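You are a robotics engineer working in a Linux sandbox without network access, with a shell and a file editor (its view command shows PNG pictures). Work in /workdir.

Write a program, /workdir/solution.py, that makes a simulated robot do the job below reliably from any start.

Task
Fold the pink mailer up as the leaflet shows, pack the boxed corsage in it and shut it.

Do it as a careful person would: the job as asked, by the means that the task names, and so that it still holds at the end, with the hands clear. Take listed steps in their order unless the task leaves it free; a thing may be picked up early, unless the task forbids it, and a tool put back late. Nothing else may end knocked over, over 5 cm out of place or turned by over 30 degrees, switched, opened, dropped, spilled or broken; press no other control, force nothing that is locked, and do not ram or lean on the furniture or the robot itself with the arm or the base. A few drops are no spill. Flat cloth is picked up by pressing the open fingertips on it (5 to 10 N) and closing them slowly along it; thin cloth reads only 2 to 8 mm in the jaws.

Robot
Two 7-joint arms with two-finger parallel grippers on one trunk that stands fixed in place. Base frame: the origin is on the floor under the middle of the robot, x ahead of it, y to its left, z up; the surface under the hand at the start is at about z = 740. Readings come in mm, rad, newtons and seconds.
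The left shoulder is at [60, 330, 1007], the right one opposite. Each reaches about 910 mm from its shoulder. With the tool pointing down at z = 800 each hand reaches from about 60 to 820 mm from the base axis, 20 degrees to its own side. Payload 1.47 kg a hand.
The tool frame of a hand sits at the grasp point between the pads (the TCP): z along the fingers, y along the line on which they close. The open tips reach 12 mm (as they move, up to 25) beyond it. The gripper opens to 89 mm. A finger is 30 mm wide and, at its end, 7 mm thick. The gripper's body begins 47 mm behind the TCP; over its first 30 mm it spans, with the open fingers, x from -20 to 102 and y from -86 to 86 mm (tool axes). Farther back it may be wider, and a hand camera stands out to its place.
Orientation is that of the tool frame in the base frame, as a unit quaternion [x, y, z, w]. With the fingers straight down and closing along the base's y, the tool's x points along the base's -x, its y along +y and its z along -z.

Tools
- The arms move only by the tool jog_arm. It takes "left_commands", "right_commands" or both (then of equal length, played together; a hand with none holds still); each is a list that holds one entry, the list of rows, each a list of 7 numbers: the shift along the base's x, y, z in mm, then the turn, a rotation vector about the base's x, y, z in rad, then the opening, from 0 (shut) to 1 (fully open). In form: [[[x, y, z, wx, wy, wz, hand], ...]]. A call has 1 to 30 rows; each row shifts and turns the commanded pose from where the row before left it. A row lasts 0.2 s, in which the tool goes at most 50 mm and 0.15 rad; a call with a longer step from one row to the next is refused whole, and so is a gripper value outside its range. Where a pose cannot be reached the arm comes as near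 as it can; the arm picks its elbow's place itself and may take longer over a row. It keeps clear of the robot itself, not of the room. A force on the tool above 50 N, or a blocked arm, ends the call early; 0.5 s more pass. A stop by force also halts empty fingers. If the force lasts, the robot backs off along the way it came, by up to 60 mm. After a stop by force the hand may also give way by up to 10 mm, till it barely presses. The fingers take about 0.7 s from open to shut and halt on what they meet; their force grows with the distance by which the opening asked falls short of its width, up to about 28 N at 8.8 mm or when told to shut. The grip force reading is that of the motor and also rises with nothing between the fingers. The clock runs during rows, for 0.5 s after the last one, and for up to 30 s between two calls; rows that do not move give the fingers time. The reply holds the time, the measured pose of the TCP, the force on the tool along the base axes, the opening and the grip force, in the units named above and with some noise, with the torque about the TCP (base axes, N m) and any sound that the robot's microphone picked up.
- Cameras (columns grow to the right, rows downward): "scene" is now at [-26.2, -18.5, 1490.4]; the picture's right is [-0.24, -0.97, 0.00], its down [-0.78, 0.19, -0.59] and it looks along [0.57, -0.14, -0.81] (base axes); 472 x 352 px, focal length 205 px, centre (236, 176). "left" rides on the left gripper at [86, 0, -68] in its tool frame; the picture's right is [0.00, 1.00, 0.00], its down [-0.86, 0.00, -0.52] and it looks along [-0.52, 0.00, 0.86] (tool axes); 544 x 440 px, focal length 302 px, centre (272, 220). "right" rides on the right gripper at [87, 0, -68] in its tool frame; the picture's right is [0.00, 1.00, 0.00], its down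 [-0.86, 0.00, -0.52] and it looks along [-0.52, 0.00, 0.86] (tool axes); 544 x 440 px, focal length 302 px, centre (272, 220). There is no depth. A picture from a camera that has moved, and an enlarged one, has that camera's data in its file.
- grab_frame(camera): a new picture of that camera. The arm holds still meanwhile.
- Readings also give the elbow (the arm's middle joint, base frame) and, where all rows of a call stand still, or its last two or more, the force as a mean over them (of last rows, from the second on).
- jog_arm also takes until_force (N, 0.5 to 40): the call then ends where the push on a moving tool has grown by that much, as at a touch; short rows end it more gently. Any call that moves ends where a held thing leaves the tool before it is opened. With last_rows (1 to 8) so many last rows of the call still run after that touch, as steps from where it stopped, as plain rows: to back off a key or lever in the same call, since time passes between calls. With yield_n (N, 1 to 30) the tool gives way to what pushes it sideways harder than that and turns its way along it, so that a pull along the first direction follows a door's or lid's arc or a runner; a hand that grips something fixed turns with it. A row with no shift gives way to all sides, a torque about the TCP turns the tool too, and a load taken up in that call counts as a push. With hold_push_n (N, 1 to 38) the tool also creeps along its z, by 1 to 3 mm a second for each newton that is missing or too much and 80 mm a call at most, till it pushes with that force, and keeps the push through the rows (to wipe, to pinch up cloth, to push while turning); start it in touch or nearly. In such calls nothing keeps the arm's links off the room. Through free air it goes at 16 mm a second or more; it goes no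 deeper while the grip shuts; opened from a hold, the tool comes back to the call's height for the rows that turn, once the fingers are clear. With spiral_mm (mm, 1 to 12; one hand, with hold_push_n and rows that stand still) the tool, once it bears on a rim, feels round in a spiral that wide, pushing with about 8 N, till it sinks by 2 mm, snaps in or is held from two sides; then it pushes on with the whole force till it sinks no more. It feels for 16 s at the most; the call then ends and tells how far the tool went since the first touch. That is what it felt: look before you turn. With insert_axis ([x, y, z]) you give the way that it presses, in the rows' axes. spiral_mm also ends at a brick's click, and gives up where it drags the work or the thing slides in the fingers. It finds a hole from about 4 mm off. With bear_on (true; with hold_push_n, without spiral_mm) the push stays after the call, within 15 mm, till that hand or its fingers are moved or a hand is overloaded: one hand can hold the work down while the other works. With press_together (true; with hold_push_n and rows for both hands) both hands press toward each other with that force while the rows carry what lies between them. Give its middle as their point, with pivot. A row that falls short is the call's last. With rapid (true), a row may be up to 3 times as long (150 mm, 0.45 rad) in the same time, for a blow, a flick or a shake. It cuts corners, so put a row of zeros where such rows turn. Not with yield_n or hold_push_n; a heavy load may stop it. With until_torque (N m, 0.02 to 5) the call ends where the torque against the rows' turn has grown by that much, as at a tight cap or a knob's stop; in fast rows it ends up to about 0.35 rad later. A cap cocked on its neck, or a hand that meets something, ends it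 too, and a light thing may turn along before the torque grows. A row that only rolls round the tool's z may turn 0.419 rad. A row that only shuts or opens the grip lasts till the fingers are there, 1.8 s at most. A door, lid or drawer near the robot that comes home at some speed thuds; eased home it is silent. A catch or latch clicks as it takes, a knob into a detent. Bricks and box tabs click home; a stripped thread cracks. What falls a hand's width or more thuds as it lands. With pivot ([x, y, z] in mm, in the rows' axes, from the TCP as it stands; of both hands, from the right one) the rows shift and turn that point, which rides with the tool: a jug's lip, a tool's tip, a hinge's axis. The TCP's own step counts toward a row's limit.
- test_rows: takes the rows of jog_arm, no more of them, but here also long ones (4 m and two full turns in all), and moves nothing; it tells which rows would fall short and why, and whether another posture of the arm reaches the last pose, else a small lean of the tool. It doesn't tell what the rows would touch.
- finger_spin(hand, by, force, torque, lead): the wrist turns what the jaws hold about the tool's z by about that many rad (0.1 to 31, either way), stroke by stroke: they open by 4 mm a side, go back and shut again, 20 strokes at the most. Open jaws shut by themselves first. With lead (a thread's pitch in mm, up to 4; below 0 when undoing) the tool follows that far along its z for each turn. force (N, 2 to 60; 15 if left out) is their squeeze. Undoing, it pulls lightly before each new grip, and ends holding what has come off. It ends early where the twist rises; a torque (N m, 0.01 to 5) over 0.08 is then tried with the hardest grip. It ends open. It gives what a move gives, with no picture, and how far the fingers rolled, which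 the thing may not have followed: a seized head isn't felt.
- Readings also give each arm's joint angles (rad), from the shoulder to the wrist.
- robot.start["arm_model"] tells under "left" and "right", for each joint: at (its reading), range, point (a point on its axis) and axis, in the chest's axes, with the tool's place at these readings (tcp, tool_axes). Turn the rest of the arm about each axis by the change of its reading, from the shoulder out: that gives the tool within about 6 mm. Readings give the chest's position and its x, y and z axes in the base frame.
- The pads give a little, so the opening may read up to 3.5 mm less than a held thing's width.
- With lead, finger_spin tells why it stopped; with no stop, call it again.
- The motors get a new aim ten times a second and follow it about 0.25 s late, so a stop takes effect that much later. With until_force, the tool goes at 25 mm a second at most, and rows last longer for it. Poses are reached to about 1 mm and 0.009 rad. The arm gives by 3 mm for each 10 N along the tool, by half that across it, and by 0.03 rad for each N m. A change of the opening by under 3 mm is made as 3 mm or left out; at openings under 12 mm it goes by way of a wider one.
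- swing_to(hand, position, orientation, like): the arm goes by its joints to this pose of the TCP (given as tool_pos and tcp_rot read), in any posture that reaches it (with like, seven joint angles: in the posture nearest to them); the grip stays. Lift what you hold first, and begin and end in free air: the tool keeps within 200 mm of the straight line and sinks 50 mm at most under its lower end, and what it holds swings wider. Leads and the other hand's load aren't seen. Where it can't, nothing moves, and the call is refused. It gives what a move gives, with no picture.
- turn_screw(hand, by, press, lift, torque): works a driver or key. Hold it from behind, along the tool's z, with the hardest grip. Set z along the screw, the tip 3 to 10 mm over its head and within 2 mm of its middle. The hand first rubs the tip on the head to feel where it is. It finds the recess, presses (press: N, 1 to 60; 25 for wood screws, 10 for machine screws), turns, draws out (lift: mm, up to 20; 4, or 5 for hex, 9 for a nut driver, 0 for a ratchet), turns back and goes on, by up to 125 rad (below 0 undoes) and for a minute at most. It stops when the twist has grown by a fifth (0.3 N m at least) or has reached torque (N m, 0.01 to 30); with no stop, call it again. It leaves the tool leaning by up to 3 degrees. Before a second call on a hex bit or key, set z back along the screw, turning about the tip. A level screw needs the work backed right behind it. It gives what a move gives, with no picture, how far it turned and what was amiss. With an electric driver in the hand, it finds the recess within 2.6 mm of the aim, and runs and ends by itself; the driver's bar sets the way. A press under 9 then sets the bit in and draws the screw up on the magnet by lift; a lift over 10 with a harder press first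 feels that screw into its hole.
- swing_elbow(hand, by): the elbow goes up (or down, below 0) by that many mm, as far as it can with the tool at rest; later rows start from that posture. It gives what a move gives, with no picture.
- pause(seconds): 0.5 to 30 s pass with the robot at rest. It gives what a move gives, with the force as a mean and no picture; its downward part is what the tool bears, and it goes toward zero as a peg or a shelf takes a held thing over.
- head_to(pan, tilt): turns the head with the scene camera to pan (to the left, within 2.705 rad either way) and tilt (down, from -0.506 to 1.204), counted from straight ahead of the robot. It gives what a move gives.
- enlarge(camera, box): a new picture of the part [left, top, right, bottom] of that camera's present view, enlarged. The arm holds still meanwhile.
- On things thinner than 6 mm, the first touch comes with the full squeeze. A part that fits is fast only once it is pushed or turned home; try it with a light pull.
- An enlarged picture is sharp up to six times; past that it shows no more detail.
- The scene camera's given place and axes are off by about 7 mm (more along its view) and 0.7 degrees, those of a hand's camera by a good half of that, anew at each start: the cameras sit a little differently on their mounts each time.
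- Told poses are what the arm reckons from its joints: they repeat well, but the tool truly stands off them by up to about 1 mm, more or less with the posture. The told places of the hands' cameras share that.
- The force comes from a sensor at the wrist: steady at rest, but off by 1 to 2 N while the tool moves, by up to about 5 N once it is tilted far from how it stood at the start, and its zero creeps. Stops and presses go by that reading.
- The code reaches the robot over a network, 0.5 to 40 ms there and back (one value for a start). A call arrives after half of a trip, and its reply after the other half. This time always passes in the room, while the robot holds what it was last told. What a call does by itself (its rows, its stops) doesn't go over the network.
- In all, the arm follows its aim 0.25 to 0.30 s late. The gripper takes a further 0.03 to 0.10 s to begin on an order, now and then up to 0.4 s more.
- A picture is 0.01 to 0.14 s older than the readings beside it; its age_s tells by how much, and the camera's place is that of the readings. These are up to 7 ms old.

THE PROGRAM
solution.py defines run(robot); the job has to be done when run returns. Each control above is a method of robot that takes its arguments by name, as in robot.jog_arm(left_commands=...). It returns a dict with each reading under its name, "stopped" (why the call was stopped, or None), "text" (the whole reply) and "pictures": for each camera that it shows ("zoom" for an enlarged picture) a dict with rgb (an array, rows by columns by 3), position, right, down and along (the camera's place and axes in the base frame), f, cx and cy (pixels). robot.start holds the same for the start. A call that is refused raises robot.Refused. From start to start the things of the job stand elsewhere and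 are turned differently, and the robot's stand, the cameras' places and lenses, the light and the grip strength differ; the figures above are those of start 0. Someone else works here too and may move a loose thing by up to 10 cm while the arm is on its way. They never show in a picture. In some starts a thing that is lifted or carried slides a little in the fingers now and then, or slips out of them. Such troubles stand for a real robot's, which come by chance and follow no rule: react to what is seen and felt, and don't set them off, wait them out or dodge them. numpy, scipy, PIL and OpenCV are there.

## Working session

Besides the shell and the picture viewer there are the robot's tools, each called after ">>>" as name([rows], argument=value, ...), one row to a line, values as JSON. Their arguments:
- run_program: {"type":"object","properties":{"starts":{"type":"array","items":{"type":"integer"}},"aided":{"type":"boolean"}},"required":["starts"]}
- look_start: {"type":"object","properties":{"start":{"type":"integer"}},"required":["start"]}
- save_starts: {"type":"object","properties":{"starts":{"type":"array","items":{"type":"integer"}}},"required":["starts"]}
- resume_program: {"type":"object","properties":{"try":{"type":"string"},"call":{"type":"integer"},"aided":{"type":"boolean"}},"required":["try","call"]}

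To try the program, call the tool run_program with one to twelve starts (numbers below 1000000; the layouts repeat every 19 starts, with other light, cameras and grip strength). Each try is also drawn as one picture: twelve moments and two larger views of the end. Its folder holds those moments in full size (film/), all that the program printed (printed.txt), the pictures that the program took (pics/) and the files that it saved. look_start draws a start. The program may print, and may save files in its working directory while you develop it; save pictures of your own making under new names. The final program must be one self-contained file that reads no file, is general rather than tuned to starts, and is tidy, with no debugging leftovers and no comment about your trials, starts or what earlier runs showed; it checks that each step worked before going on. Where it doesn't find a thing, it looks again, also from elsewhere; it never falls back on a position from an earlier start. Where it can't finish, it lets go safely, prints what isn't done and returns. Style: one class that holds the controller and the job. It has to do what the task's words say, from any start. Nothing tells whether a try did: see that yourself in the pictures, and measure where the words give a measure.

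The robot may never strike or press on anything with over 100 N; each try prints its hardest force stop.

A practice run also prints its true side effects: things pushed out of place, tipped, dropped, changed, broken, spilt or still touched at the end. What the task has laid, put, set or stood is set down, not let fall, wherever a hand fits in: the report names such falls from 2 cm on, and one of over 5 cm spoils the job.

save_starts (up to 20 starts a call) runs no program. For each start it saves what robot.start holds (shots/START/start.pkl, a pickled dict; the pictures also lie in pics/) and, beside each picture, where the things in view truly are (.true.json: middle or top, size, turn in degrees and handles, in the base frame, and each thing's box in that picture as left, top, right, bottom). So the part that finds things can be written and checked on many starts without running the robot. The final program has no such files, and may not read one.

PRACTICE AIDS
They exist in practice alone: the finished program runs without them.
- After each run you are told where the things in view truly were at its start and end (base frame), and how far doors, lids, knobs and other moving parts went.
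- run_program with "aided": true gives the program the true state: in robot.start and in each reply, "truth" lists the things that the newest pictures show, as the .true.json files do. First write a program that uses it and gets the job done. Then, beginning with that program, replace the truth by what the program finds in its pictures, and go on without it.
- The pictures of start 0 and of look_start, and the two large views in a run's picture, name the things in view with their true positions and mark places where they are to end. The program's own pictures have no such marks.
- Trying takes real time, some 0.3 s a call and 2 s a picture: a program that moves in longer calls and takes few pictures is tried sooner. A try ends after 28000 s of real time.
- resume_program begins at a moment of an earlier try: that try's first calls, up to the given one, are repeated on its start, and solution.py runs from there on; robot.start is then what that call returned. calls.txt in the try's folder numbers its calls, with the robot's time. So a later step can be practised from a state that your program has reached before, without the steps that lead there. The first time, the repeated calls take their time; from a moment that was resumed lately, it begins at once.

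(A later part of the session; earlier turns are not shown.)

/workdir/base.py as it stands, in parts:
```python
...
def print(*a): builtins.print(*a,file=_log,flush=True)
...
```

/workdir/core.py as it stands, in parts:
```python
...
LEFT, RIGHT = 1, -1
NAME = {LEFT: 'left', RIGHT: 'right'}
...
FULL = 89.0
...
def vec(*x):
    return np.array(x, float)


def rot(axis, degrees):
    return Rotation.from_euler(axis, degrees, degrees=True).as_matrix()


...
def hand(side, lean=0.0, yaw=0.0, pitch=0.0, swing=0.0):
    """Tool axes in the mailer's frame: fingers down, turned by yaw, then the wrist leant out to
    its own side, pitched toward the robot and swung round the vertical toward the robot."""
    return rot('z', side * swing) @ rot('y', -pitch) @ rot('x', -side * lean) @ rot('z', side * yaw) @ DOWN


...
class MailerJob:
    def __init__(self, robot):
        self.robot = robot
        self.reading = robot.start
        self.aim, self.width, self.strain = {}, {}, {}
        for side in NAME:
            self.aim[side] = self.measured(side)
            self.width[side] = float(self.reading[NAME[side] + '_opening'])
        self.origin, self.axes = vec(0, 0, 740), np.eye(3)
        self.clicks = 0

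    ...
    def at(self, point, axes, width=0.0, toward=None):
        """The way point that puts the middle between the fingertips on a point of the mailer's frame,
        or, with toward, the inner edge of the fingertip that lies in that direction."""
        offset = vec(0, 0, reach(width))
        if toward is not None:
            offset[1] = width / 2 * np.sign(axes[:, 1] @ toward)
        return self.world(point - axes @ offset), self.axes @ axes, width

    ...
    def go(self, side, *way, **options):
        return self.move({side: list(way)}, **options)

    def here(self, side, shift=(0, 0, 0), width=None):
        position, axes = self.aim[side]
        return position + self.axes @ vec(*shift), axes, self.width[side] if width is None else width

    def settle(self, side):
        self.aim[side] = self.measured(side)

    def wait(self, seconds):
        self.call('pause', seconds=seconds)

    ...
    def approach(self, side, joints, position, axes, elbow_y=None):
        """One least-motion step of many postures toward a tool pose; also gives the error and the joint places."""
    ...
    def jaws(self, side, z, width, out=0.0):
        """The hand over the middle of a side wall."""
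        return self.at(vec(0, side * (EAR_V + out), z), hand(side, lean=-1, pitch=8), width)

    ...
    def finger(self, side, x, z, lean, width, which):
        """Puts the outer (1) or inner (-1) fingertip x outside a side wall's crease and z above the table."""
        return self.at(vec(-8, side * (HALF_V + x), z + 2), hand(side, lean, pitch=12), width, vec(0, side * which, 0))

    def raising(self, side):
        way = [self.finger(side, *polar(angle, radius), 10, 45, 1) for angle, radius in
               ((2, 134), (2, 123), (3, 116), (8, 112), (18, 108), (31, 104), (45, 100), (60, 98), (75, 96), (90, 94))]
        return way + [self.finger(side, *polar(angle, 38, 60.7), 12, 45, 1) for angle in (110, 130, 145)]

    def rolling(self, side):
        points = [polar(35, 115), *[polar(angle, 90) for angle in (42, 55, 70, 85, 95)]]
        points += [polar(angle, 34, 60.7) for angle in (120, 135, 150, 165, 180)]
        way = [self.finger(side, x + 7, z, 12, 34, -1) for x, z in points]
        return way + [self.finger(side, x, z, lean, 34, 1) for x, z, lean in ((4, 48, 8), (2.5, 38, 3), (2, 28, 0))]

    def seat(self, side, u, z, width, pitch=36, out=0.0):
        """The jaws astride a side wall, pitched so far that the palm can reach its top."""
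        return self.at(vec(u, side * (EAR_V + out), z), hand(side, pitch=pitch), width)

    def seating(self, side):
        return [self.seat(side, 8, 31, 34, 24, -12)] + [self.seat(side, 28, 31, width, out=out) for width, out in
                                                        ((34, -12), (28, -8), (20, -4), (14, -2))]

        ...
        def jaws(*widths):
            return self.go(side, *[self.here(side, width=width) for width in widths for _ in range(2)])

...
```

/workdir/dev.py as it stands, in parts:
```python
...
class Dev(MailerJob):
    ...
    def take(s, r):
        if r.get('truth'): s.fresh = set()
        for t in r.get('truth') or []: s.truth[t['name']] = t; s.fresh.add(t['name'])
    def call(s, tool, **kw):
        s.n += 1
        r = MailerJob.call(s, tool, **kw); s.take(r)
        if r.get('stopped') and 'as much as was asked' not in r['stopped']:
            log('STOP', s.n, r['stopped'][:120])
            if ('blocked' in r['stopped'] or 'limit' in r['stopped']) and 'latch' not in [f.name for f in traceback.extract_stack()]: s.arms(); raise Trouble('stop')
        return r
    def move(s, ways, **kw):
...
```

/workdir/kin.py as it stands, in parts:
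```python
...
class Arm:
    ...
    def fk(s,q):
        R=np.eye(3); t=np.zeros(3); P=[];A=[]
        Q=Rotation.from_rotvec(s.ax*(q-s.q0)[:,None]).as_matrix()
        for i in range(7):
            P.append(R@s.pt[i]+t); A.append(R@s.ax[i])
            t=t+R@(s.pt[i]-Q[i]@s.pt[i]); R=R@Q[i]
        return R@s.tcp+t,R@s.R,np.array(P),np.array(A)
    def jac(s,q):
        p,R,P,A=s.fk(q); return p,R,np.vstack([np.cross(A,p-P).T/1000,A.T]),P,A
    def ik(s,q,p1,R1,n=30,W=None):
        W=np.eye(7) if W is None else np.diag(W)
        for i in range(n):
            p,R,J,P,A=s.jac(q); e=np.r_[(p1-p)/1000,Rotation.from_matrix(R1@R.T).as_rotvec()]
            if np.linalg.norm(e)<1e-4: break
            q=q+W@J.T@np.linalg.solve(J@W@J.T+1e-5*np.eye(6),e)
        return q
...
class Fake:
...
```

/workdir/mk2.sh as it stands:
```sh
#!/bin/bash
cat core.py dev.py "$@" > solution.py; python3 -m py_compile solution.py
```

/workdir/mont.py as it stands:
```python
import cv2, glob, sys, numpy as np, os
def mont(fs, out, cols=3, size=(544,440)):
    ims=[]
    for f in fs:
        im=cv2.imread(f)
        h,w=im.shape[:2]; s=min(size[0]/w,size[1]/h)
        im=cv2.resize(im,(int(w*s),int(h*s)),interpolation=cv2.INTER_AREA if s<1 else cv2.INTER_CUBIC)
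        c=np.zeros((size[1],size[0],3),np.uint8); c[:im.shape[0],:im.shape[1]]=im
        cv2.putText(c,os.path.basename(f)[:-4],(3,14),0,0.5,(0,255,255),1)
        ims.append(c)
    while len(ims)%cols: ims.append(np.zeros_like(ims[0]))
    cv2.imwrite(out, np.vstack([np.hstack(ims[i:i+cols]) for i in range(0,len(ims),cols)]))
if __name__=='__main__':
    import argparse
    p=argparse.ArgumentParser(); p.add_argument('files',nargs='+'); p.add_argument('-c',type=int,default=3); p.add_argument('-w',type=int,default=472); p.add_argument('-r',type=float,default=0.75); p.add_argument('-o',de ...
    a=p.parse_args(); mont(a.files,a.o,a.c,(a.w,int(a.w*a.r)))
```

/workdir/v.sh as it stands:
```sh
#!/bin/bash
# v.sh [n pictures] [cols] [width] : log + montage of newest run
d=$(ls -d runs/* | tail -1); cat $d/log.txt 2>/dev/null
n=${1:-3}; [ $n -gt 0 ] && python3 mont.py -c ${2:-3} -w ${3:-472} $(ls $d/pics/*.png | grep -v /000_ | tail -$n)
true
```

```bash
cd /workdir && python3 - <<'EOF'
s=open('dev.py').read()
s=s.replace("""        r = MailerJob.call(s, tool, **kw); s.take(r)
""","""        r = MailerJob.call(s, tool, **kw); s.take(r)
        if 'left_tool_pos' in r:
            with open('q.jsonl', 'a') as o: o.write(json.dumps({'n': s.n, 'tool': tool, 'kw': kw, **{k: r[k] for k in r if k.split('_')[0] in ('left', 'right', 'clock') and ' allow' not in k}}, default=lambda a: np.asarray(a).tolist()) + '\\n')
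""")
open('dev.py','w').write(s)
EOF
cat k3.py | head -40
cat > t3.py <<'EOF'
START=0
def main(j):
    j.origin=vec(350,-60,860); j.axes=np.eye(3)
    j.go(RIGHT,j.here(RIGHT,(0,-80,60)))
    s=LEFT
    def walk(way):
        for w in way: j.go(s,w)
    j.go(s,j.at(vec(-24,184,130),hand(s),64))
    walk([j.at(vec(-24,184,0),hand(s),64),j.at(vec(-24,150,55),hand(s),64)])
    way=j.raising(s); walk(way[1::2]); walk(way[-2:6:-2]+[j.finger(s, 90, 115, 12, 45, 1)]); walk(j.rolling(s)[::3]); walk(j.seating(s)[:2])
    walk([j.at(vec(28,90,131),hand(s,pitch=36),30),j.at(vec(0,184,130),hand(s),64)])
    j.wait(3); walk([j.here(s)]*2)
    rng=np.random.default_rng(1)
    for i in range(30):
        j.go(s,j.at(vec(rng.uniform(-40,120),rng.uniform(100,330),rng.uniform(0,100)),hand(s,rng.uniform(-10,40),rng.uniform(0,120),rng.uniform(-10,25)),30))
        if i%5==0: j.go(s,*[j.here(s)]*5)
EOF
./mk2.sh t3.py
```

```text
from kin import *
import time
class Sim(MailerJob):
    def __init__(s,i):
        MailerJob.__init__(s,Fake(i)); s.reading=dict(s.reading); s.arm={h:Arm(s.robot.start,h) for h in NAME}; s.q={h:s.arm[h].q0 for h in NAME}
    def note(s,t,*a): print('  ',t)
    def upd(s,h):
        p,R,P,A=s.arm[h].fk(s.q[h]); n=NAME[h]; s.reading.update({n+'_tool_pos':p,n+'_tcp_rot':Rotation.from_matrix(R).as_quat(),n+'_joint angles':s.q[h],n+'_elbow':P[3]}); return P
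    def call(s,tool,**k):
        if tool=='swing_to':
            h=LEFT if k['hand']=='left' else RIGHT; q1=np.array(k['like'])
            F=[s.arm[h].fk(s.q[h]+(q1-s.q[h])*t) for t in np.linspace(0,1,20)]
            print('   swing: max elbow',max(h*f[2][3][1] for f in F).round(),'min z',min(f[0][2] for f in F).round(),'dq',np.degrees(q1-s.q[h]).round())
            s.q[h]=q1; s.upd(h)
        if tool=='jog_arm':
            for h in NAME:
                for r in k.get(NAME[h]+'_commands',[[]])[0]:
                    p,R,_,_=s.arm[h].fk(s.q[h]); s.q[h]=s.arm[h].ik(s.q[h],p+r[:3],Rotation.from_rotvec(r[3:6]).as_matrix()@R); P=s.upd(h)
                    s.lo=np.minimum(s.lo,np.r_[np.degrees(s.q[h]),P[3][1],P[4][1]]); s.hi=np.maximum(s.hi,np.r_[np.degrees(s.q[h]),P[3][1],P[4][1]])
        return {'stopped':None}
    def phase(s,name,h,way):
        t=time.time(); s.lo=np.full(9,999.); s.hi=-s.lo; s.enter(h,way); t=time.time()-t; s.lo=np.full(9,999.); s.hi=-s.lo; s.go(h,*way)
        print(name,NAME[h],f'{t:.2f}s',' '.join(f'{a:.0f}..{b:.0f}' for a,b in zip(s.lo,s.hi)))
if __name__=='__main__':
  for x,y in((320,140),(440,70)):
    j=Sim(3); j.origin=vec(x,y,740); print('---',x,y)
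    P=lambda u,v,z,R:j.at(vec(u,v,z),R)
    j.phase('hold',LEFT,[P(35,80,120,hand(LEFT,35)),P(35,30,4,hand(LEFT,35))])
    j.phase('front',RIGHT,[P(-75,-35,100,hand(RIGHT,yaw=90)),P(-75,-35,0,hand(RIGHT,yaw=90)),P(23,-55,40,hand(RIGHT,28,yaw=90)),P(-60,-55,100,hand(RIGHT,yaw=90))])
    j.phase('back',RIGHT,[P(170,-100,100,hand(RIGHT,yaw=109)),P(170,-100,0,hand(RIGHT,yaw=109)),P(130,-100,80,hand(RIGHT,yaw=109,pitch=30)),P(170,-100,0,hand(RIGHT,yaw=90)),P(-12,-100,135,hand(RIGHT,yaw=90)),P(200,0,130,hand(RIGHT,yaw=90)),P(-160,0,100,hand(RIGHT,yaw=90)),P(100,0,240,hand(RIGHT,yaw=90))])
    for h in (RIGHT,LEFT):
        j.phase('ears',h,[P(-60,h*190,130,hand(h,50)),P(-90,h*126,20,hand(h,50)),P(-20,h*55,20,hand(h,50)),P(0,h*175,70,hand(h,50)),P(90,h*126,20,hand(h,50,swing=12)),P(20,h*55,20,hand(h,50,swing=12)),P(0,h*175,90,hand(h,50))])
        if h==RIGHT: j.phase('hold',RIGHT,[P(0,-80,120,hand(RIGHT,35)),P(0,-35,4,hand(RIGHT,35))])
    for h in (LEFT,RIGHT):
        j.phase('side',h,[P(0,h*180,130,hand(h)),P(0,h*180,0,hand(h)),P(0,h*40,110,hand(h)),P(0,h*170,90,hand(h,10)),P(0,h*85,62,hand(h,10)),P(0,h*90,15,hand(h))])
```

>>> run_program(starts=[3], aided=true)

```text
start 3: the program ran to its end; ended at 93 s after 62 calls; force stops 0; side effects: none; picture: runs/065_start3/film.png
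truly, at the start (base frame, mm): pink mailer middle [344.0, 89.0, 741.0], turned -97.0 degrees; boxed corsage middle [502.0, -124.0, 757.0], turned 157.0 degrees; pink mailer inside top [348.0, 88.0, 743.0], turned -97.0 degrees; pink mailer right back ear middle [413.0, -36.0, 741.0], turned to 0.0 degrees (shut 90.0, open 0.0); pink mailer right lid wing middle [501.0, -35.0, 741.0], turned to 0.0 degrees (shut 90.0, open 0.0); pink mailer right inner wall middle [320.0, -98.0, 741.0], turned to 0.0 degrees (shut 90.0, open 0.0); pink mailer right wall top middle [324.0, -66.0, 741.0], turned to 0.0 degrees (shut 90.0, open 0.0); pink mailer right outer wall middle [328.0, -33.0, 741.0], turned to -0.0 degrees (shut 90.0, open 0.0); pink mailer left inner wall middle [367.0, 275.0, 741.0], turned to 0.0 degrees (shut 90.0, open 0.0); pink mailer left wall top middle [363.0, 243.0, 741.0], turned to 0.0 degrees (shut 90.0, open 0.0); pink mailer left outer wall middle [359.0, 211.0, 741.0], turned to -0.0 degrees (shut 90.0, open 0.0); pink mailer left back ear middle [442.0, 192.0, 741.0], turned to 0.0 degrees (shut 90.0, open 0.0); pink mailer left front ear middle [274.0, 213.0, 741.0], turned to -0.0 degrees (shut 90.0, open 0.0); pink mailer lid middle [513.0, 67.0, 741.0], turned to -0.0 degrees (shut 90.0, open 0.0); pink mailer back wall middle [429.0, 78.0, 741.0], turned to -0.0 degrees (shut 90.0, open 0.0); pink mailer left lid wing middle [527.0, 170.0, 741.0], turned to 0.0 degrees (shut 90.0, open 0.0)
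truly, at the end (base frame, mm): pink mailer middle [344.0, 89.0, 741.0], turned -97.0 degrees; boxed corsage middle [502.0, -124.0, 757.0], turned 157.0 degrees; pink mailer inside top [348.0, 88.0, 743.0], turned -97.0 degrees; pink mailer left outer wall middle [359.0, 211.0, 741.0], turned to -0.0 degrees (shut 90.0, open 0.0); pink mailer left back ear middle [442.0, 192.0, 741.0], turned to 0.0 degrees (shut 90.0, open 0.0); pink mailer left wall top middle [363.0, 243.0, 741.0], turned to 0.0 degrees (shut 90.0, open 0.0); pink mailer back wall middle [429.0, 78.0, 741.0], turned to -0.0 degrees (shut 90.0, open 0.0); pink mailer left front ear middle [274.0, 213.0, 741.0], turned to -0.0 degrees (shut 90.0, open 0.0); pink mailer left inner wall middle [367.0, 275.0, 741.0], turned to 0.0 degrees (shut 90.0, open 0.0); pink mailer front wall middle [259.0, 100.0, 741.0], turned to 0.0 degrees (shut 90.0, open 0.0); pink mailer left lid wing middle [527.0, 170.0, 741.0], turned to 0.0 degrees (shut 90.0, open 0.0); pink mailer lid middle [513.0, 67.0, 741.0], turned to -0.0 degrees (shut 90.0, open 0.0); pink mailer right outer wall middle [328.0, -33.0, 741.0], turned to -0.0 degrees (shut 90.0, open 0.0); pink mailer right back ear middle [413.0, -36.0, 741.0], turned to 0.0 degrees (shut 90.0, open 0.0); pink mailer right front ear middle [245.0, -15.0, 741.0], turned to -0.0 degrees (shut 90.0, open 0.0); pink mailer right wall top middle [324.0, -66.0, 741.0], turned to 0.0 degrees (shut 90.0, open 0.0)
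truly, parts that move: pink mailer right back ear turns from 90 (shut) to 0 (open) degrees: 0 at the start, 0 to 0 on the way, 0 at the end; pink mailer right lid wing turns from 90 (shut) to 0 (open) degrees: 0 at the start, 0 to 0 on the way, 0 at the end; pink mailer right inner wall turns from 90 (shut) to 0 (open) degrees: 0 at the start, 0 to 0 on the way, 0 at the end; pink mailer right wall top turns from 90 (shut) to 0 (open) degrees: 0 at the start, 0 to 0 on the way, 0 at the end; pink mailer right outer wall turns from 90 (shut) to 0 (open) degrees: -0 at the start, -0 to -0 on the way, -0 at the end; pink mailer left inner wall turns from 90 (shut) to 0 (open) degrees: 0 at the start, 0 to 0 on the way, 0 at the end; pink mailer left wall top turns from 90 (shut) to 0 (open) degrees: 0 at the start, 0 to 0 on the way, 0 at the end; pink mailer left outer wall turns from 90 (shut) to 0 (open) degrees: -0 at the start, -0 to -0 on the way, -0 at the end
```

```bash
cd /workdir && ./v.sh 0; d=$(ls -d runs/* | tail -1); python3 - <<EOF
import json,numpy as np
for l in open('$d/q.jsonl'):
    r=json.loads(l); print(r['n'],len(r['kw'].get('left_commands',[[]])[0]),r['clock'],np.round(np.degrees(r['left_joint angles'])).astype(int),np.round(r['left_elbow']).astype(int))
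EOF
```

```text
1 0 1.1 [  34  -30  -17  128   -8   81 -159] [ -18  402 1285]
2 4 2.6 [  42  -28   -3  136   -2   72 -141] [  -5  391 1291]
3 3 3.8 [  42  -19   -4  151   -2   48 -141] [  29  362 1301]
4 2 4.7 [  43  -20   -1  142   -1   57 -138] [  25  365 1301]
5 2 5.7 [  40  -32   -7  164   -3   33 -145] [ -19  405 1284]
6 1 6.4 [  41  -32   -5  161   -3   35 -143] [ -19  405 1284]
7 1 7.2 [  42  -32   -3  155   -2   41 -140] [ -21  408 1283]
8 2 8.1 [  44  -28    0  147   -1   46 -136] [  -7  395 1290]
9 2 9.1 [  45  -21    4  140   -1   46 -131] [  18  368 1299]
10 1 9.8 [  46  -18    5  139    0   43 -130] [  29  357 1302]
11 1 10.6 [  46  -18    5  139    0   42 -130] [  28  357 1302]
12 1 11.3 [  46  -21    4  140   -1   46 -131] [  17  369 1299]
13 2 12.3 [  44  -28    0  147   -1   46 -136] [  -6  395 1290]
14 2 13.2 [  43  -37   -5  149   -1   52 -142] [ -35  427 1272]
15 2 14.2 [  39  -41  -10  160   -3   45 -149] [ -54  434 1262]
16 2 15.2 [  43  -33   -3  152    0   44 -141] [ -22  412 1281]
17 2 16.2 [  45  -26    0  146    0   43 -136] [   4  387 1294]
18 1 16.9 [  46  -22    2  147    0   38 -134] [  18  372 1299]
19 2 17.9 [  43  -14    8  142   -8   42 -124] [  40  339 1304]
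20 2 18.8 [  39  -13   15  145  -27   36 -105] [  38  330 1304]
21 2 19.8 [ 33 -12  21 147 -50  32 -85] [  37  322 1304]
22 3 20.9 [  39  -25   15  143  -33   44 -105] [  -9  368 1294]
23 5 22.5 [  45  -24   -8  133   -3   71 -141] [  15  386 1296]
24 0 26.0 [  45  -24   -8  133   -3   71 -141] [  15  385 1296]
25 1 26.8 [  45  -24   -8  133   -3   71 -141] [  15  385 1296]
26 1 27.5 [  45  -24   -8  133   -3   71 -141] [  15  385 1296]
27 7 29.6 [  39  -28  -50  155   23   47 -168] [   2  429 1282]
28 5 31.1 [  39  -28  -50  155   23   47 -168] [   2  429 1282]
29 9 33.5 [ 17  -8  16 131 -12  54 -49] [  63  314 1304]
30 10 36.0 [  31  -34  -19  158    1   47 -150] [ -36  409 1277]
31 6 37.8 [ 23 -40  24 158   3  39 -80] [ -88  369 1262]
32 5 39.4 [  22  -23   -4  154  -12   26 -135] [  -1  359 1297]
33 8 41.7 [  42  -27   -4  160   35   15 -106] [  -2  390 1292]
34 5 43.2 [  42  -27   -4  160   35   15 -106] [  -2  390 1292]
35 5 44.8 [ 14 -47  32 162   7  49 -66] [-126  349 1239]
36 4 46.1 [  23  -27    9  150   16   36 -100] [ -22  356 1292]
37 5 47.6 [  23  -62  -25  172    8   47 -161] [-151  442 1185]
38 11 50.4 [ 27 -33   6 155  43  42 -73] [ -44  378 1282]
39 2 51.3 [ 26 -21   9 147  36  45 -69] [   5  348 1299]
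40 5 52.9 [ 26 -21   9 147  36  45 -69] [   5  348 1299]
41 11 55.6 [  32  -47  -30  162   21   50 -168] [ -82  450 1240]
42 10 58.2 [-12 -20  45 142  -8  39 -59] [   4  280 1295]
43 4 59.5 [-12 -14  22 132   9  62 -83] [  43  306 1303]
44 6 61.3 [  2   1  35 116  -3  63 -97] [ 105  298 1300]
45 2 62.2 [   4   -1   36  125  -11   59 -102] [  93  297 1301]
46 5 63.8 [   4   -1   36  125  -11   59 -102] [  93  297 1301]
47 8 65.9 [   1  -42   10  164   40   56 -116] [ -99  325 1259]
48 3 67.8 [  -4  -10   19  128   12   64 -105] [  58  313 1304]
49 6 69.7 [  3  -3  32 133 -20  41 -98] [  86  300 1302]
50 7 71.7 [  5 -11  28 138  17  42 -79] [  49  306 1303]
51 4 73.0 [   0  -26   10  145   14   58 -124] [ -24  321 1292]
52 5 75.3 [   0  -26   10  144   14   58 -124] [ -22  321 1293]
53 4 76.8 [  14  -30   31  154   19   42 -113] [ -52  329 1283]
54 5 79.1 [  10  -25   -4  151   42   37 -139] [ -14  347 1295]
55 6 81.0 [  16   -7    2  138   21   51 -149] [  76  323 1304]
56 5 82.5 [   7  -17   -6  147   32   59 -133] [  23  341 1302]
57 8 84.7 [  74  -23  -56  151   25   20 -175] [  78  424 1289]
58 5 87.0 [  74  -23  -56  151   25   20 -175] [  78  424 1289]
59 4 88.4 [  46  -47  -20  180   19   10 -130] [ -53  473 1242]
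60 4 89.7 [  15  -35    7  162    2   30 -113] [ -64  357 1276]
61 5 91.3 [   8  -42   -1  155    8   63 -100] [ -96  351 1260]
62 5 92.8 [  9 -20  13 153  26  45 -60] [   6  327 1300]
```

```bash
cd /workdir && cat > fitik.py <<'EOF'
from kin import *
import json,sys
from scipy.optimize import least_squares
st=Fake(3).start; A=Arm(st,LEFT)
R=[json.loads(l) for l in open('runs/065_start3/q.jsonl')]
D=[]
for a,b in zip(R,R[1:]):
    rows=b['kw'].get('left_commands',[[]])[0]
    if rows and np.abs(np.array(rows)[:,:6]).sum()>1: D.append((np.array(a['left_joint angles']),rows,np.array(b['left_joint angles']),b['n']))
def pred(q,rows,W,g=0,rest=None):
    for r in rows:
      for k in range(2):
        p,Rm,_,_=A.fk(q); p1=p+np.array(r[:3])/2; R1=Rotation.from_rotvec(np.array(r[3:6])/2).as_matrix()@Rm
        if g: q=q+g*(rest-q)
        q=A.ik(q,p1,R1,W=W,n=4)
    return q
def null(q):
    J=A.jac(q)[2]; return np.linalg.svd(J)[2][-1]
def res(W,g=0,rest=None,sel=None):
    return np.array([null(d[2])@(pred(d[0],d[1],W,g,rest)-d[2]) for d in D])
r=np.degrees(res(np.ones(7)))
for d,x in zip(D,r): 
    print(d[3],round(x,1),A.fk(pred(d[0],d[1],np.ones(7)))[2][3][1].round(),A.fk(d[2])[2][3][1].round(),end=' | ')
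EOF
python3 fitik.py
```

```text
2 -0.4 391.0 392.0 | 3 -0.2 362.0 362.0 | 4 0.0 364.0 365.0 | 5 -0.0 406.0 405.0 | 6 -0.1 405.0 405.0 | 7 -0.3 408.0 408.0 | 8 -0.3 394.0 395.0 | 9 -0.2 369.0 368.0 | 10 -0.1 357.0 357.0 | 12 -0.1 369.0 369.0 | 13 -0.1 395.0 395.0 | 14 -0.2 427.0 427.0 | 15 1.9 437.0 434.0 | 16 -0.5 411.0 412.0 | 17 -0.4 387.0 387.0 | 18 -0.0 371.0 371.0 | 19 -0.0 338.0 339.0 | 20 -0.2 330.0 330.0 | 21 -0.1 323.0 322.0 | 22 -0.2 367.0 368.0 | 23 0.2 386.0 386.0 | 27 -0.3 428.0 429.0 | 29 0.6 314.0 314.0 | 30 -0.4 408.0 409.0 | 31 -1.3 368.0 369.0 | 32 -1.6 357.0 359.0 | 33 2.1 393.0 390.0 | 35 0.8 349.0 349.0 | 36 -1.1 356.0 356.0 | 37 0.2 441.0 442.0 | 38 0.6 380.0 378.0 | 39 -0.1 347.0 348.0 | 41 1.5 446.0 450.0 | 42 3.7 276.0 280.0 | 43 -1.7 306.0 307.0 | 44 1.8 299.0 298.0 | 45 0.3 297.0 297.0 | 47 3.3 332.0 325.0 | 48 1.7 312.0 313.0 | 49 0.9 300.0 300.0 | 50 0.9 306.0 306.0 | 51 2.5 324.0 321.0 | 53 0.1 330.0 329.0 | 54 -0.7 348.0 347.0 | 55 0.8 323.0 323.0 | 56 -0.4 340.0 341.0 | 57 -70.7 340.0 424.0 | 59 -10.8 467.0 473.0 | 60 2.3 359.0 357.0 | 61 -0.8 349.0 351.0 | 62 -1.1 326.0 327.0 | 
```

```bash
cd /workdir && cat > k5.py <<'EOF'
# offline posture check of the real steps
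from kin import *
import sys
class S(MailerJob):
    V=False
    def __init__(s,i=3):
        MailerJob.__init__(s,Fake(i)); s.reading=dict(s.reading); s.arm={h:Arm(s.robot.start,h) for h in NAME}; s.q={h:s.arm[h].q0 for h in NAME}; s.tr={}; s.sw=''; s.rowsn=0
    def upd(s,h):
        p,R,P,A=s.arm[h].fk(s.q[h]); n=NAME[h]; s.reading.update({n+'_tool_pos':p,n+'_tcp_rot':Rotation.from_matrix(R).as_quat(),n+'_joint angles':s.q[h],n+'_elbow':P[3]}); return P
    def look(s,*a,**k): pass
    def fine(s,*a): pass
    def note(s,t,*a):
        if t.startswith('plan'): s.sw+=' ['+t.split('[')[0][5:].replace('stay ','').replace('best ','>')+']'
    def call(s,tool,**k):
        if tool=='swing_to':
            h=LEFT if k['hand']=='left' else RIGHT; q1=np.array(k['like'])
            F=[s.arm[h].fk(s.q[h]+(q1-s.q[h])*t) for t in np.linspace(0,1,20)]
            s.sw+=f" swing(dq{np.abs(np.degrees(q1-s.q[h])).max():.0f} e{max(h*f[2][3][1] for f in F):.0f})"
            s.q[h]=q1; s.upd(h); return {'stopped':None}
        if tool=='jog_arm':
            s.rowsn+=len(next(iter(k.values()))[0])
            for h in NAME:
                for r in k.get(NAME[h]+'_commands',[[]])[0]:
                    if any(r[:6]):
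                        p,R,_,_=s.arm[h].fk(s.q[h]); s.q[h]=s.arm[h].ik(s.q[h],p+r[:3],Rotation.from_rotvec(r[3:6]).as_matrix()@R,n=5)
                    P=s.upd(h); s.reading[NAME[h]+'_opening']=r[6]*FULL
                    s.tr.setdefault(h,[]).append(np.r_[np.degrees(s.q[h]),h*P[3][1],h*P[4][1]])
        return {'stopped':None}
    def do(s,name,*a,**k):
        s.tr={}; s.sw=''; s.rowsn=0; getattr(s,name)(*a,**k)
        for h,t in s.tr.items():
            t=np.array(t); bad=t[:,3].max()>176 or np.abs(t[:,[0,2,4,6]]).max()>168 or np.abs(t[:,5]).min()<12 or (h==RIGHT and t[:,7:].max()>335) or t[:,5].min()<-88
            if bad or s.V: print(f"{'!!' if bad else '  '}{name:10s}{NAME[h][0]} rows{s.rowsn:3d} q4<{t[:,3].max():.0f} q6 {t[:,5].min():.0f}..{t[:,5].max():.0f} q7 {t[:,6].min():.0f}..{t[:,6].max():.0f} |q135|<{np.abs(t[:,[0,2,4]]).max():.0f} elbow {t[:,7].min():.0f}..{t[:,7].max():.0f} wrist<{t[:,8].max():.0f}",s.sw)
    def place(s,x,y,a): s.origin=vec(x,y,740); s.axes=rot('z',a); print('---',x,y,a)
EOF
cat > k6.py <<'EOF'
from k5 import *
S.V=True
for x,y,a in [(350,100,0),(350,100,-15),(350,140,0),(350,140,-15),(400,80,0),(400,100,-15),(330,100,-25)]:
    j=S(); j.place(x,y,a)
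    j.go(RIGHT,j.jaws(RIGHT,130,30,70)); j.do('side_up',RIGHT); j.do('side_over',RIGHT,False); j.do('latch',RIGHT)
EOF
python3 k6.py
```

```text
--- 350 100 0
!!side_up   r rows 49 q4<164 q6 0..52 q7 -167..-103 |q135|<126 elbow 254..520 wrist<251  [right 2.52 >2.27 ] swing(dq58 e339)
!!side_over r rows 40 q4<162 q6 14..39 q7 -112..-51 |q135|<121 elbow 259..493 wrist<245 
  latch     r rows 83 q4<140 q6 37..48 q7 -62..-51 |q135|<85 elbow 245..264 wrist<52 
--- 350 100 -15
!!side_up   r rows 49 q4<167 q6 8..61 q7 -158..-140 |q135|<104 elbow 191..313 wrist<171  [right 3.29 >0.82 ] swing(dq61 e352)
  side_over r rows 40 q4<168 q6 21..37 q7 -156..-120 |q135|<109 elbow 134..304 wrist<163 
  latch     r rows 83 q4<141 q6 25..37 q7 -122..-120 |q135|<112 elbow 126..141 wrist<10 
--- 350 140 0
!!side_up   r rows 49 q4<159 q6 3..50 q7 -165..-99 |q135|<74 elbow 274..317 wrist<180  [right 1.62 >1.05 ] swing(dq61 e319)
  side_over r rows 40 q4<160 q6 12..42 q7 -165..-53 |q135|<82 elbow 235..306 wrist<154 
  latch     r rows 83 q4<133 q6 40..51 q7 -64..-53 |q135|<82 elbow 221..242 wrist<13 
--- 350 140 -15
!!side_up   r rows 49 q4<163 q6 6..58 q7 -148..-128 |q135|<113 elbow 184..319 wrist<143  [right 2.29 >0.75 ] swing(dq64 e333)
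  side_over r rows 40 q4<164 q6 17..35 q7 -143..-109 |q135|<119 elbow 125..306 wrist<137 
  latch     r rows 83 q4<135 q6 26..38 q7 -111..-109 |q135|<116 elbow 116..132 wrist<-21 
--- 400 80 0
!!side_up   r rows 50 q4<158 q6 3..47 q7 -174..-132 |q135|<60 elbow 261..397 wrist<238  [right 1.77 >2.54 ]
!!side_over r rows 40 q4<160 q6 8..23 q7 -154..-64 |q135|<102 elbow 176..377 wrist<230 
!!latch     r rows 83 q4<140 q6 8..22 q7 -78..-63 |q135|<102 elbow 160..186 wrist<80 
--- 400 100 -15
!!side_up   r rows 49 q4<162 q6 4..58 q7 -159..-136 |q135|<114 elbow 184..289 wrist<166  [right 2.22 >0.87 ] swing(dq72 e332)
  side_over r rows 40 q4<163 q6 16..32 q7 -157..-116 |q135|<120 elbow 115..283 wrist<160 
  latch     r rows 83 q4<138 q6 18..31 q7 -118..-117 |q135|<116 elbow 104..121 wrist<14 
--- 330 100 -25
!!side_up   r rows 49 q4<168 q6 40..72 q7 -149..-135 |q135|<96 elbow 163..336 wrist<154  [right 3.91 >0.59 ] swing(dq59 e367)
  side_over r rows 40 q4<169 q6 42..55 q7 -140..-118 |q135|<102 elbow 140..326 wrist<147 
  latch     r rows 83 q4<136 q6 47..56 q7 -120..-118 |q135|<106 elbow 131..151 wrist<-24 
```

```bash
cd /workdir && cat > k7.py <<'EOF'
from k5 import *
def manifold(j,side,wp,tag=''):
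    els=np.array([170,210,250,290,320,400,480])[:5 if side==RIGHT else 7]
    elbows=np.repeat(side*els,3)
    q=np.tile(np.radians([[35,-5,0,130,q5,q6,0] for q5,q6 in ((-30,55),(80,50),(-90,-50))]),(len(els),1))
    for _ in range(60): q,e,_=j.approach(side,q,*wp[:2],elbows)
    q=np.degrees((q+np.pi)%(2*np.pi)-np.pi); out=[]
    for k,el in enumerate(els):
        c=[x for x,er in zip(q[3*k:3*k+3],e[3*k:3*k+3]) if er<.005 and x[5]>0]
        out.append(f"{el}: q4 {c[0][3]:.0f} q6 {c[0][5]:3.0f} q7 {c[0][6]:4.0f}" if c else f"{el}: -")
    print(f'{tag:12s}',' | '.join(out))
if __name__=='__main__':
  j=S()
  for x,y,a in [(350,100,0),(350,130,-15),(400,100,-15)]:
    j.place(x,y,a); s=RIGHT
    manifold(j,s,j.at(vec(-24,s*190,0),hand(s),64),'flick')
    w=j.raising(s); manifold(j,s,w[0],'raise0'); manifold(j,s,w[5],'raise5');manifold(j,s,w[-1],'raise-1')
    manifold(j,s,j.at(vec(-8,s*205,4),hand(s,10,pitch=0),45),'r0 p0')
    manifold(j,s,j.at(vec(-8,s*205,4),hand(s,5,pitch=-10),45),'r0 p-10')
    w=j.rolling(s); manifold(j,s,w[0],'roll0'); manifold(j,s,w[-1],'roll-1'); manifold(j,s,j.seating(s)[-1],'seat')
EOF
python3 k7.py
```

```text
--- 350 100 0
flick        170: q4 148 q6  37 q7 -177 | 210: q4 150 q6  28 q7 -165 | 250: q4 152 q6  23 q7 -150 | 290: q4 152 q6  23 q7 -132 | 320: q4 151 q6  25 q7 -120
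raise0       170: q4 157 q6  32 q7  157 | 210: q4 157 q6  19 q7  160 | 250: q4 160 q6   8 q7  170 | 290: q4 164 q6   1 q7 -160 | 320: q4 164 q6   1 q7 -118
raise5       170: q4 152 q6  45 q7  171 | 210: q4 153 q6  32 q7  177 | 250: q4 156 q6  21 q7 -172 | 290: q4 158 q6  15 q7 -154 | 320: q4 159 q6  13 q7 -135
raise-1      170: q4 136 q6  39 q7 -170 | 210: q4 138 q6  27 q7 -157 | 250: q4 141 q6  20 q7 -136 | 290: q4 141 q6  21 q7 -111 | 320: q4 139 q6  26 q7  -96
r0 p0        170: q4 151 q6  40 q7  163 | 210: q4 152 q6  31 q7  169 | 250: q4 154 q6  23 q7  178 | 290: q4 156 q6  17 q7 -168 | 320: q4 157 q6  15 q7 -153
r0 p-10      170: q4 142 q6  49 q7  174 | 210: q4 144 q6  41 q7 -178 | 250: q4 145 q6  36 q7 -169 | 290: q4 146 q6  33 q7 -158 | 320: q4 147 q6  32 q7 -148
roll0        170: q4 159 q6  51 q7  161 | 210: q4 160 q6  38 q7  165 | 250: q4 161 q6  28 q7  171 | 290: q4 163 q6  20 q7 -179 | 320: q4 165 q6  15 q7 -167
roll-1       170: q4 138 q6  29 q7 -149 | 210: q4 140 q6  23 q7 -126 | 250: q4 139 q6  26 q7 -104 | 290: q4 136 q6  34 q7  -88 | 320: q4 135 q6  42 q7  -81
seat         170: q4 145 q6   7 q7  -77 | 210: q4 141 q6  20 q7  -57 | 250: q4 139 q6  33 q7  -52 | 290: q4 139 q6  47 q7  -51 | 320: q4 139 q6  59 q7  -51
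--- 350 130 -15
flick        170: q4 148 q6  41 q7 -155 | 210: q4 150 q6  29 q7 -141 | 250: q4 152 q6  23 q7 -122 | 290: q4 152 q6  23 q7 -101 | 320: q4 151 q6  27 q7  -87
raise0       170: q4 158 q6  67 q7 -168 | 210: q4 159 q6  21 q7 -164 | 250: q4 163 q6   5 q7 -141 | 290: q4 164 q6   4 q7  -85 | 320: q4 161 q6  11 q7  -65
raise5       170: q4 150 q6  58 q7 -162 | 210: q4 152 q6  35 q7 -154 | 250: q4 155 q6  21 q7 -137 | 290: q4 157 q6  16 q7 -111 | 320: q4 156 q6  18 q7  -89
raise-1      170: q4 131 q6  35 q7 -140 | 210: q4 134 q6  25 q7 -119 | 250: q4 134 q6  24 q7  -93 | 290: q4 132 q6  33 q7  -73 | 320: q4 130 q6  43 q7  -63
r0 p0        170: q4 154 q6  44 q7 -175 | 210: q4 155 q6  29 q7 -169 | 250: q4 158 q6  17 q7 -158 | 290: q4 161 q6  10 q7 -136 | 320: q4 162 q6  10 q7 -112
r0 p-10      170: q4 148 q6  49 q7 -169 | 210: q4 149 q6  39 q7 -162 | 250: q4 151 q6  31 q7 -152 | 290: q4 153 q6  26 q7 -138 | 320: q4 153 q6  25 q7 -126
roll0        170: q4 160 q6  93 q7 -167 | 210: q4 161 q6  54 q7 -166 | 250: q4 162 q6  35 q7 -160 | 290: q4 165 q6  22 q7 -147 | 320: q4 167 q6  16 q7 -130
roll-1       170: q4 132 q6  32 q7 -117 | 210: q4 132 q6  31 q7  -94 | 250: q4 130 q6  38 q7  -75 | 290: q4 128 q6  51 q7  -63 | 320: q4 126 q6  65 q7  -57
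seat         170: q4 135 q6  28 q7  -67 | 210: q4 132 q6  43 q7  -49 | 250: q4 130 q6  61 q7  -43 | 290: q4 130 q6  84 q7  -41 | 320: -
--- 400 100 -15
flick        170: q4 146 q6  36 q7 -159 | 210: q4 148 q6  28 q7 -147 | 250: q4 150 q6  24 q7 -131 | 290: q4 150 q6  24 q7 -113 | 320: q4 149 q6  26 q7 -101
raise0       170: q4 156 q6  29 q7  180 | 210: q4 157 q6  14 q7 -173 | 250: q4 162 q6   4 q7 -152 | 290: q4 163 q6   2 q7 -103 | 320: q4 159 q6   7 q7  -80
raise5       170: q4 150 q6  40 q7 -168 | 210: q4 152 q6  27 q7 -159 | 250: q4 154 q6  18 q7 -143 | 290: q4 156 q6  15 q7 -119 | 320: q4 155 q6  16 q7 -101
raise-1      170: q4 132 q6  32 q7 -145 | 210: q4 134 q6  24 q7 -127 | 250: q4 135 q6  23 q7 -105 | 290: q4 133 q6  28 q7  -86 | 320: q4 131 q6  35 q7  -76
r0 p0        170: q4 151 q6  38 q7  179 | 210: q4 153 q6  27 q7 -175 | 250: q4 155 q6  18 q7 -165 | 290: q4 157 q6  13 q7 -147 | 320: q4 158 q6  12 q7 -129
r0 p-10      170: q4 144 q6  47 q7 -173 | 210: q4 145 q6  39 q7 -166 | 250: q4 147 q6  33 q7 -157 | 290: q4 148 q6  29 q7 -145 | 320: q4 149 q6  28 q7 -135
roll0        170: q4 158 q6  50 q7 -178 | 210: q4 159 q6  36 q7 -173 | 250: q4 161 q6  25 q7 -165 | 290: q4 164 q6  17 q7 -151 | 320: q4 166 q6  13 q7 -135
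roll-1       170: q4 132 q6  30 q7 -124 | 210: q4 132 q6  29 q7 -104 | 250: q4 131 q6  33 q7  -87 | 290: q4 129 q6  42 q7  -75 | 320: q4 127 q6  51 q7  -68
seat         170: q4 136 q6  23 q7  -68 | 210: q4 133 q6  35 q7  -54 | 250: q4 132 q6  48 q7  -48 | 290: q4 131 q6  63 q7  -46 | 320: q4 131 q6  76 q7  -46
```

```bash
cd /workdir && cat > k6.py <<'EOF'
from k5 import *
S.V=True
def carry(j,x,y,a):
    j.origin=vec(x,y,740); j.axes=rot('z',a); j.go(LEFT,j.seat(LEFT,28,31,0))
S.carry=carry
for x,y,a in [(350,120,-25),(380,120,-25),(400,120,-30),(360,140,-30),(420,100,-35),(380,140,-40),(440,140,-30)]:
    j=S(); j.place(355,90,0)
    j.q[LEFT]=np.radians([76,-5,-56,160,-126,15,-39]); j.upd(LEFT); j.settle(LEFT); j.go(LEFT,j.seat(LEFT,28,31,0))
    j.q[RIGHT]=np.radians([-72,-24,128,138,28,26,-144]); j.upd(RIGHT); j.settle(RIGHT)
    j.go(RIGHT,j.jaws(RIGHT,130,30,70)); print(x,y,a); j.do('carry',x,y,a); j.do('side_up',RIGHT); j.do('side_over',RIGHT,False); j.do('latch',RIGHT)
EOF
python3 k6.py | grep -v ^---
```

```text
350 120 -25
!!carry     l rows  4 q4<161 q6 8..18 q7 -43..6 |q135|<189 elbow 313..355 wrist<251 
!!side_up   r rows 49 q4<166 q6 11..58 q7 -132..-116 |q135|<110 elbow 188..349 wrist<146  [right 1.64 >0.68 ] swing(dq36 e304)
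  side_over r rows 40 q4<167 q6 22..38 q7 -125..-99 |q135|<115 elbow 129..333 wrist<140 
  latch     r rows 83 q4<134 q6 34..46 q7 -102..-99 |q135|<115 elbow 119..137 wrist<-28 
380 120 -25
!!carry     l rows  4 q4<159 q6 7..17 q7 -41..27 |q135|<205 elbow 280..344 wrist<244 
!!side_up   r rows 49 q4<163 q6 10..58 q7 -139..-121 |q135|<112 elbow 172..317 wrist<139  [right 0.96 >0.78 ] swing(dq37 e304)
  side_over r rows 40 q4<164 q6 20..38 q7 -131..-103 |q135|<117 elbow 113..303 wrist<133 
  latch     r rows 83 q4<132 q6 33..44 q7 -106..-103 |q135|<115 elbow 105..121 wrist<-31 
400 120 -30
!!carry     l rows  4 q4<157 q6 7..15 q7 -37..39 |q135|<221 elbow 273..333 wrist<241 
!!side_up   r rows 52 q4<162 q6 9..48 q7 -132..-58 |q135|<103 elbow 256..343 wrist<141 
  side_over r rows 40 q4<164 q6 17..36 q7 -109..-82 |q135|<132 elbow 120..324 wrist<137 
  latch     r rows 83 q4<128 q6 34..46 q7 -88..-82 |q135|<126 elbow 108..128 wrist<-36 
360 140 -30
!!carry     l rows  4 q4<160 q6 8..17 q7 -41..30 |q135|<215 elbow 300..352 wrist<251 
!!side_up   r rows 49 q4<162 q6 11..55 q7 -121..-93 |q135|<118 elbow 187..356 wrist<126  [right 1.04 >0.74 ] swing(dq33 e304)
!!side_over r rows 40 q4<163 q6 20..39 q7 -104..-81 |q135|<129 elbow 124..335 wrist<122 
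  latch     r rows 83 q4<127 q6 38..50 q7 -86..-80 |q135|<125 elbow 112..133 wrist<-56 
420 100 -35
!!carry     l rows  5 q4<156 q6 6..15 q7 -37..45 |q135|<231 elbow 266..328 wrist<234 
!!side_up   r rows 53 q4<163 q6 9..48 q7 -133..-56 |q135|<99 elbow 254..344 wrist<144 
  side_over r rows 40 q4<164 q6 18..37 q7 -103..-78 |q135|<132 elbow 116..325 wrist<140 
  latch     r rows 83 q4<128 q6 36..48 q7 -86..-80 |q135|<126 elbow 105..124 wrist<-32 
380 140 -40
!!carry     l rows  5 q4<158 q6 8..18 q7 -39..46 |q135|<240 elbow 278..343 wrist<245 
!!side_up   r rows 53 q4<157 q6 16..48 q7 -130..-54 |q135|<124 elbow 178..338 wrist<102 
  side_over r rows 40 q4<158 q6 24..48 q7 -89..-74 |q135|<130 elbow 108..317 wrist<92 
  latch     r rows 83 q4<119 q6 48..59 q7 -81..-74 |q135|<128 elbow 97..117 wrist<-87 
440 140 -30
!!carry     l rows  4 q4<155 q6 6..12 q7 -32..46 |q135|<233 elbow 273..321 wrist<240 
  side_up   r rows 52 q4<156 q6 18..46 q7 -131..-55 |q135|<54 elbow 259..314 wrist<122 
  side_over r rows 40 q4<156 q6 17..67 q7 -105..-43 |q135|<76 elbow 213..309 wrist<121 
  latch     r rows 83 q4<115 q6 66..75 q7 -53..-43 |q135|<69 elbow 199..220 wrist<-58 
```

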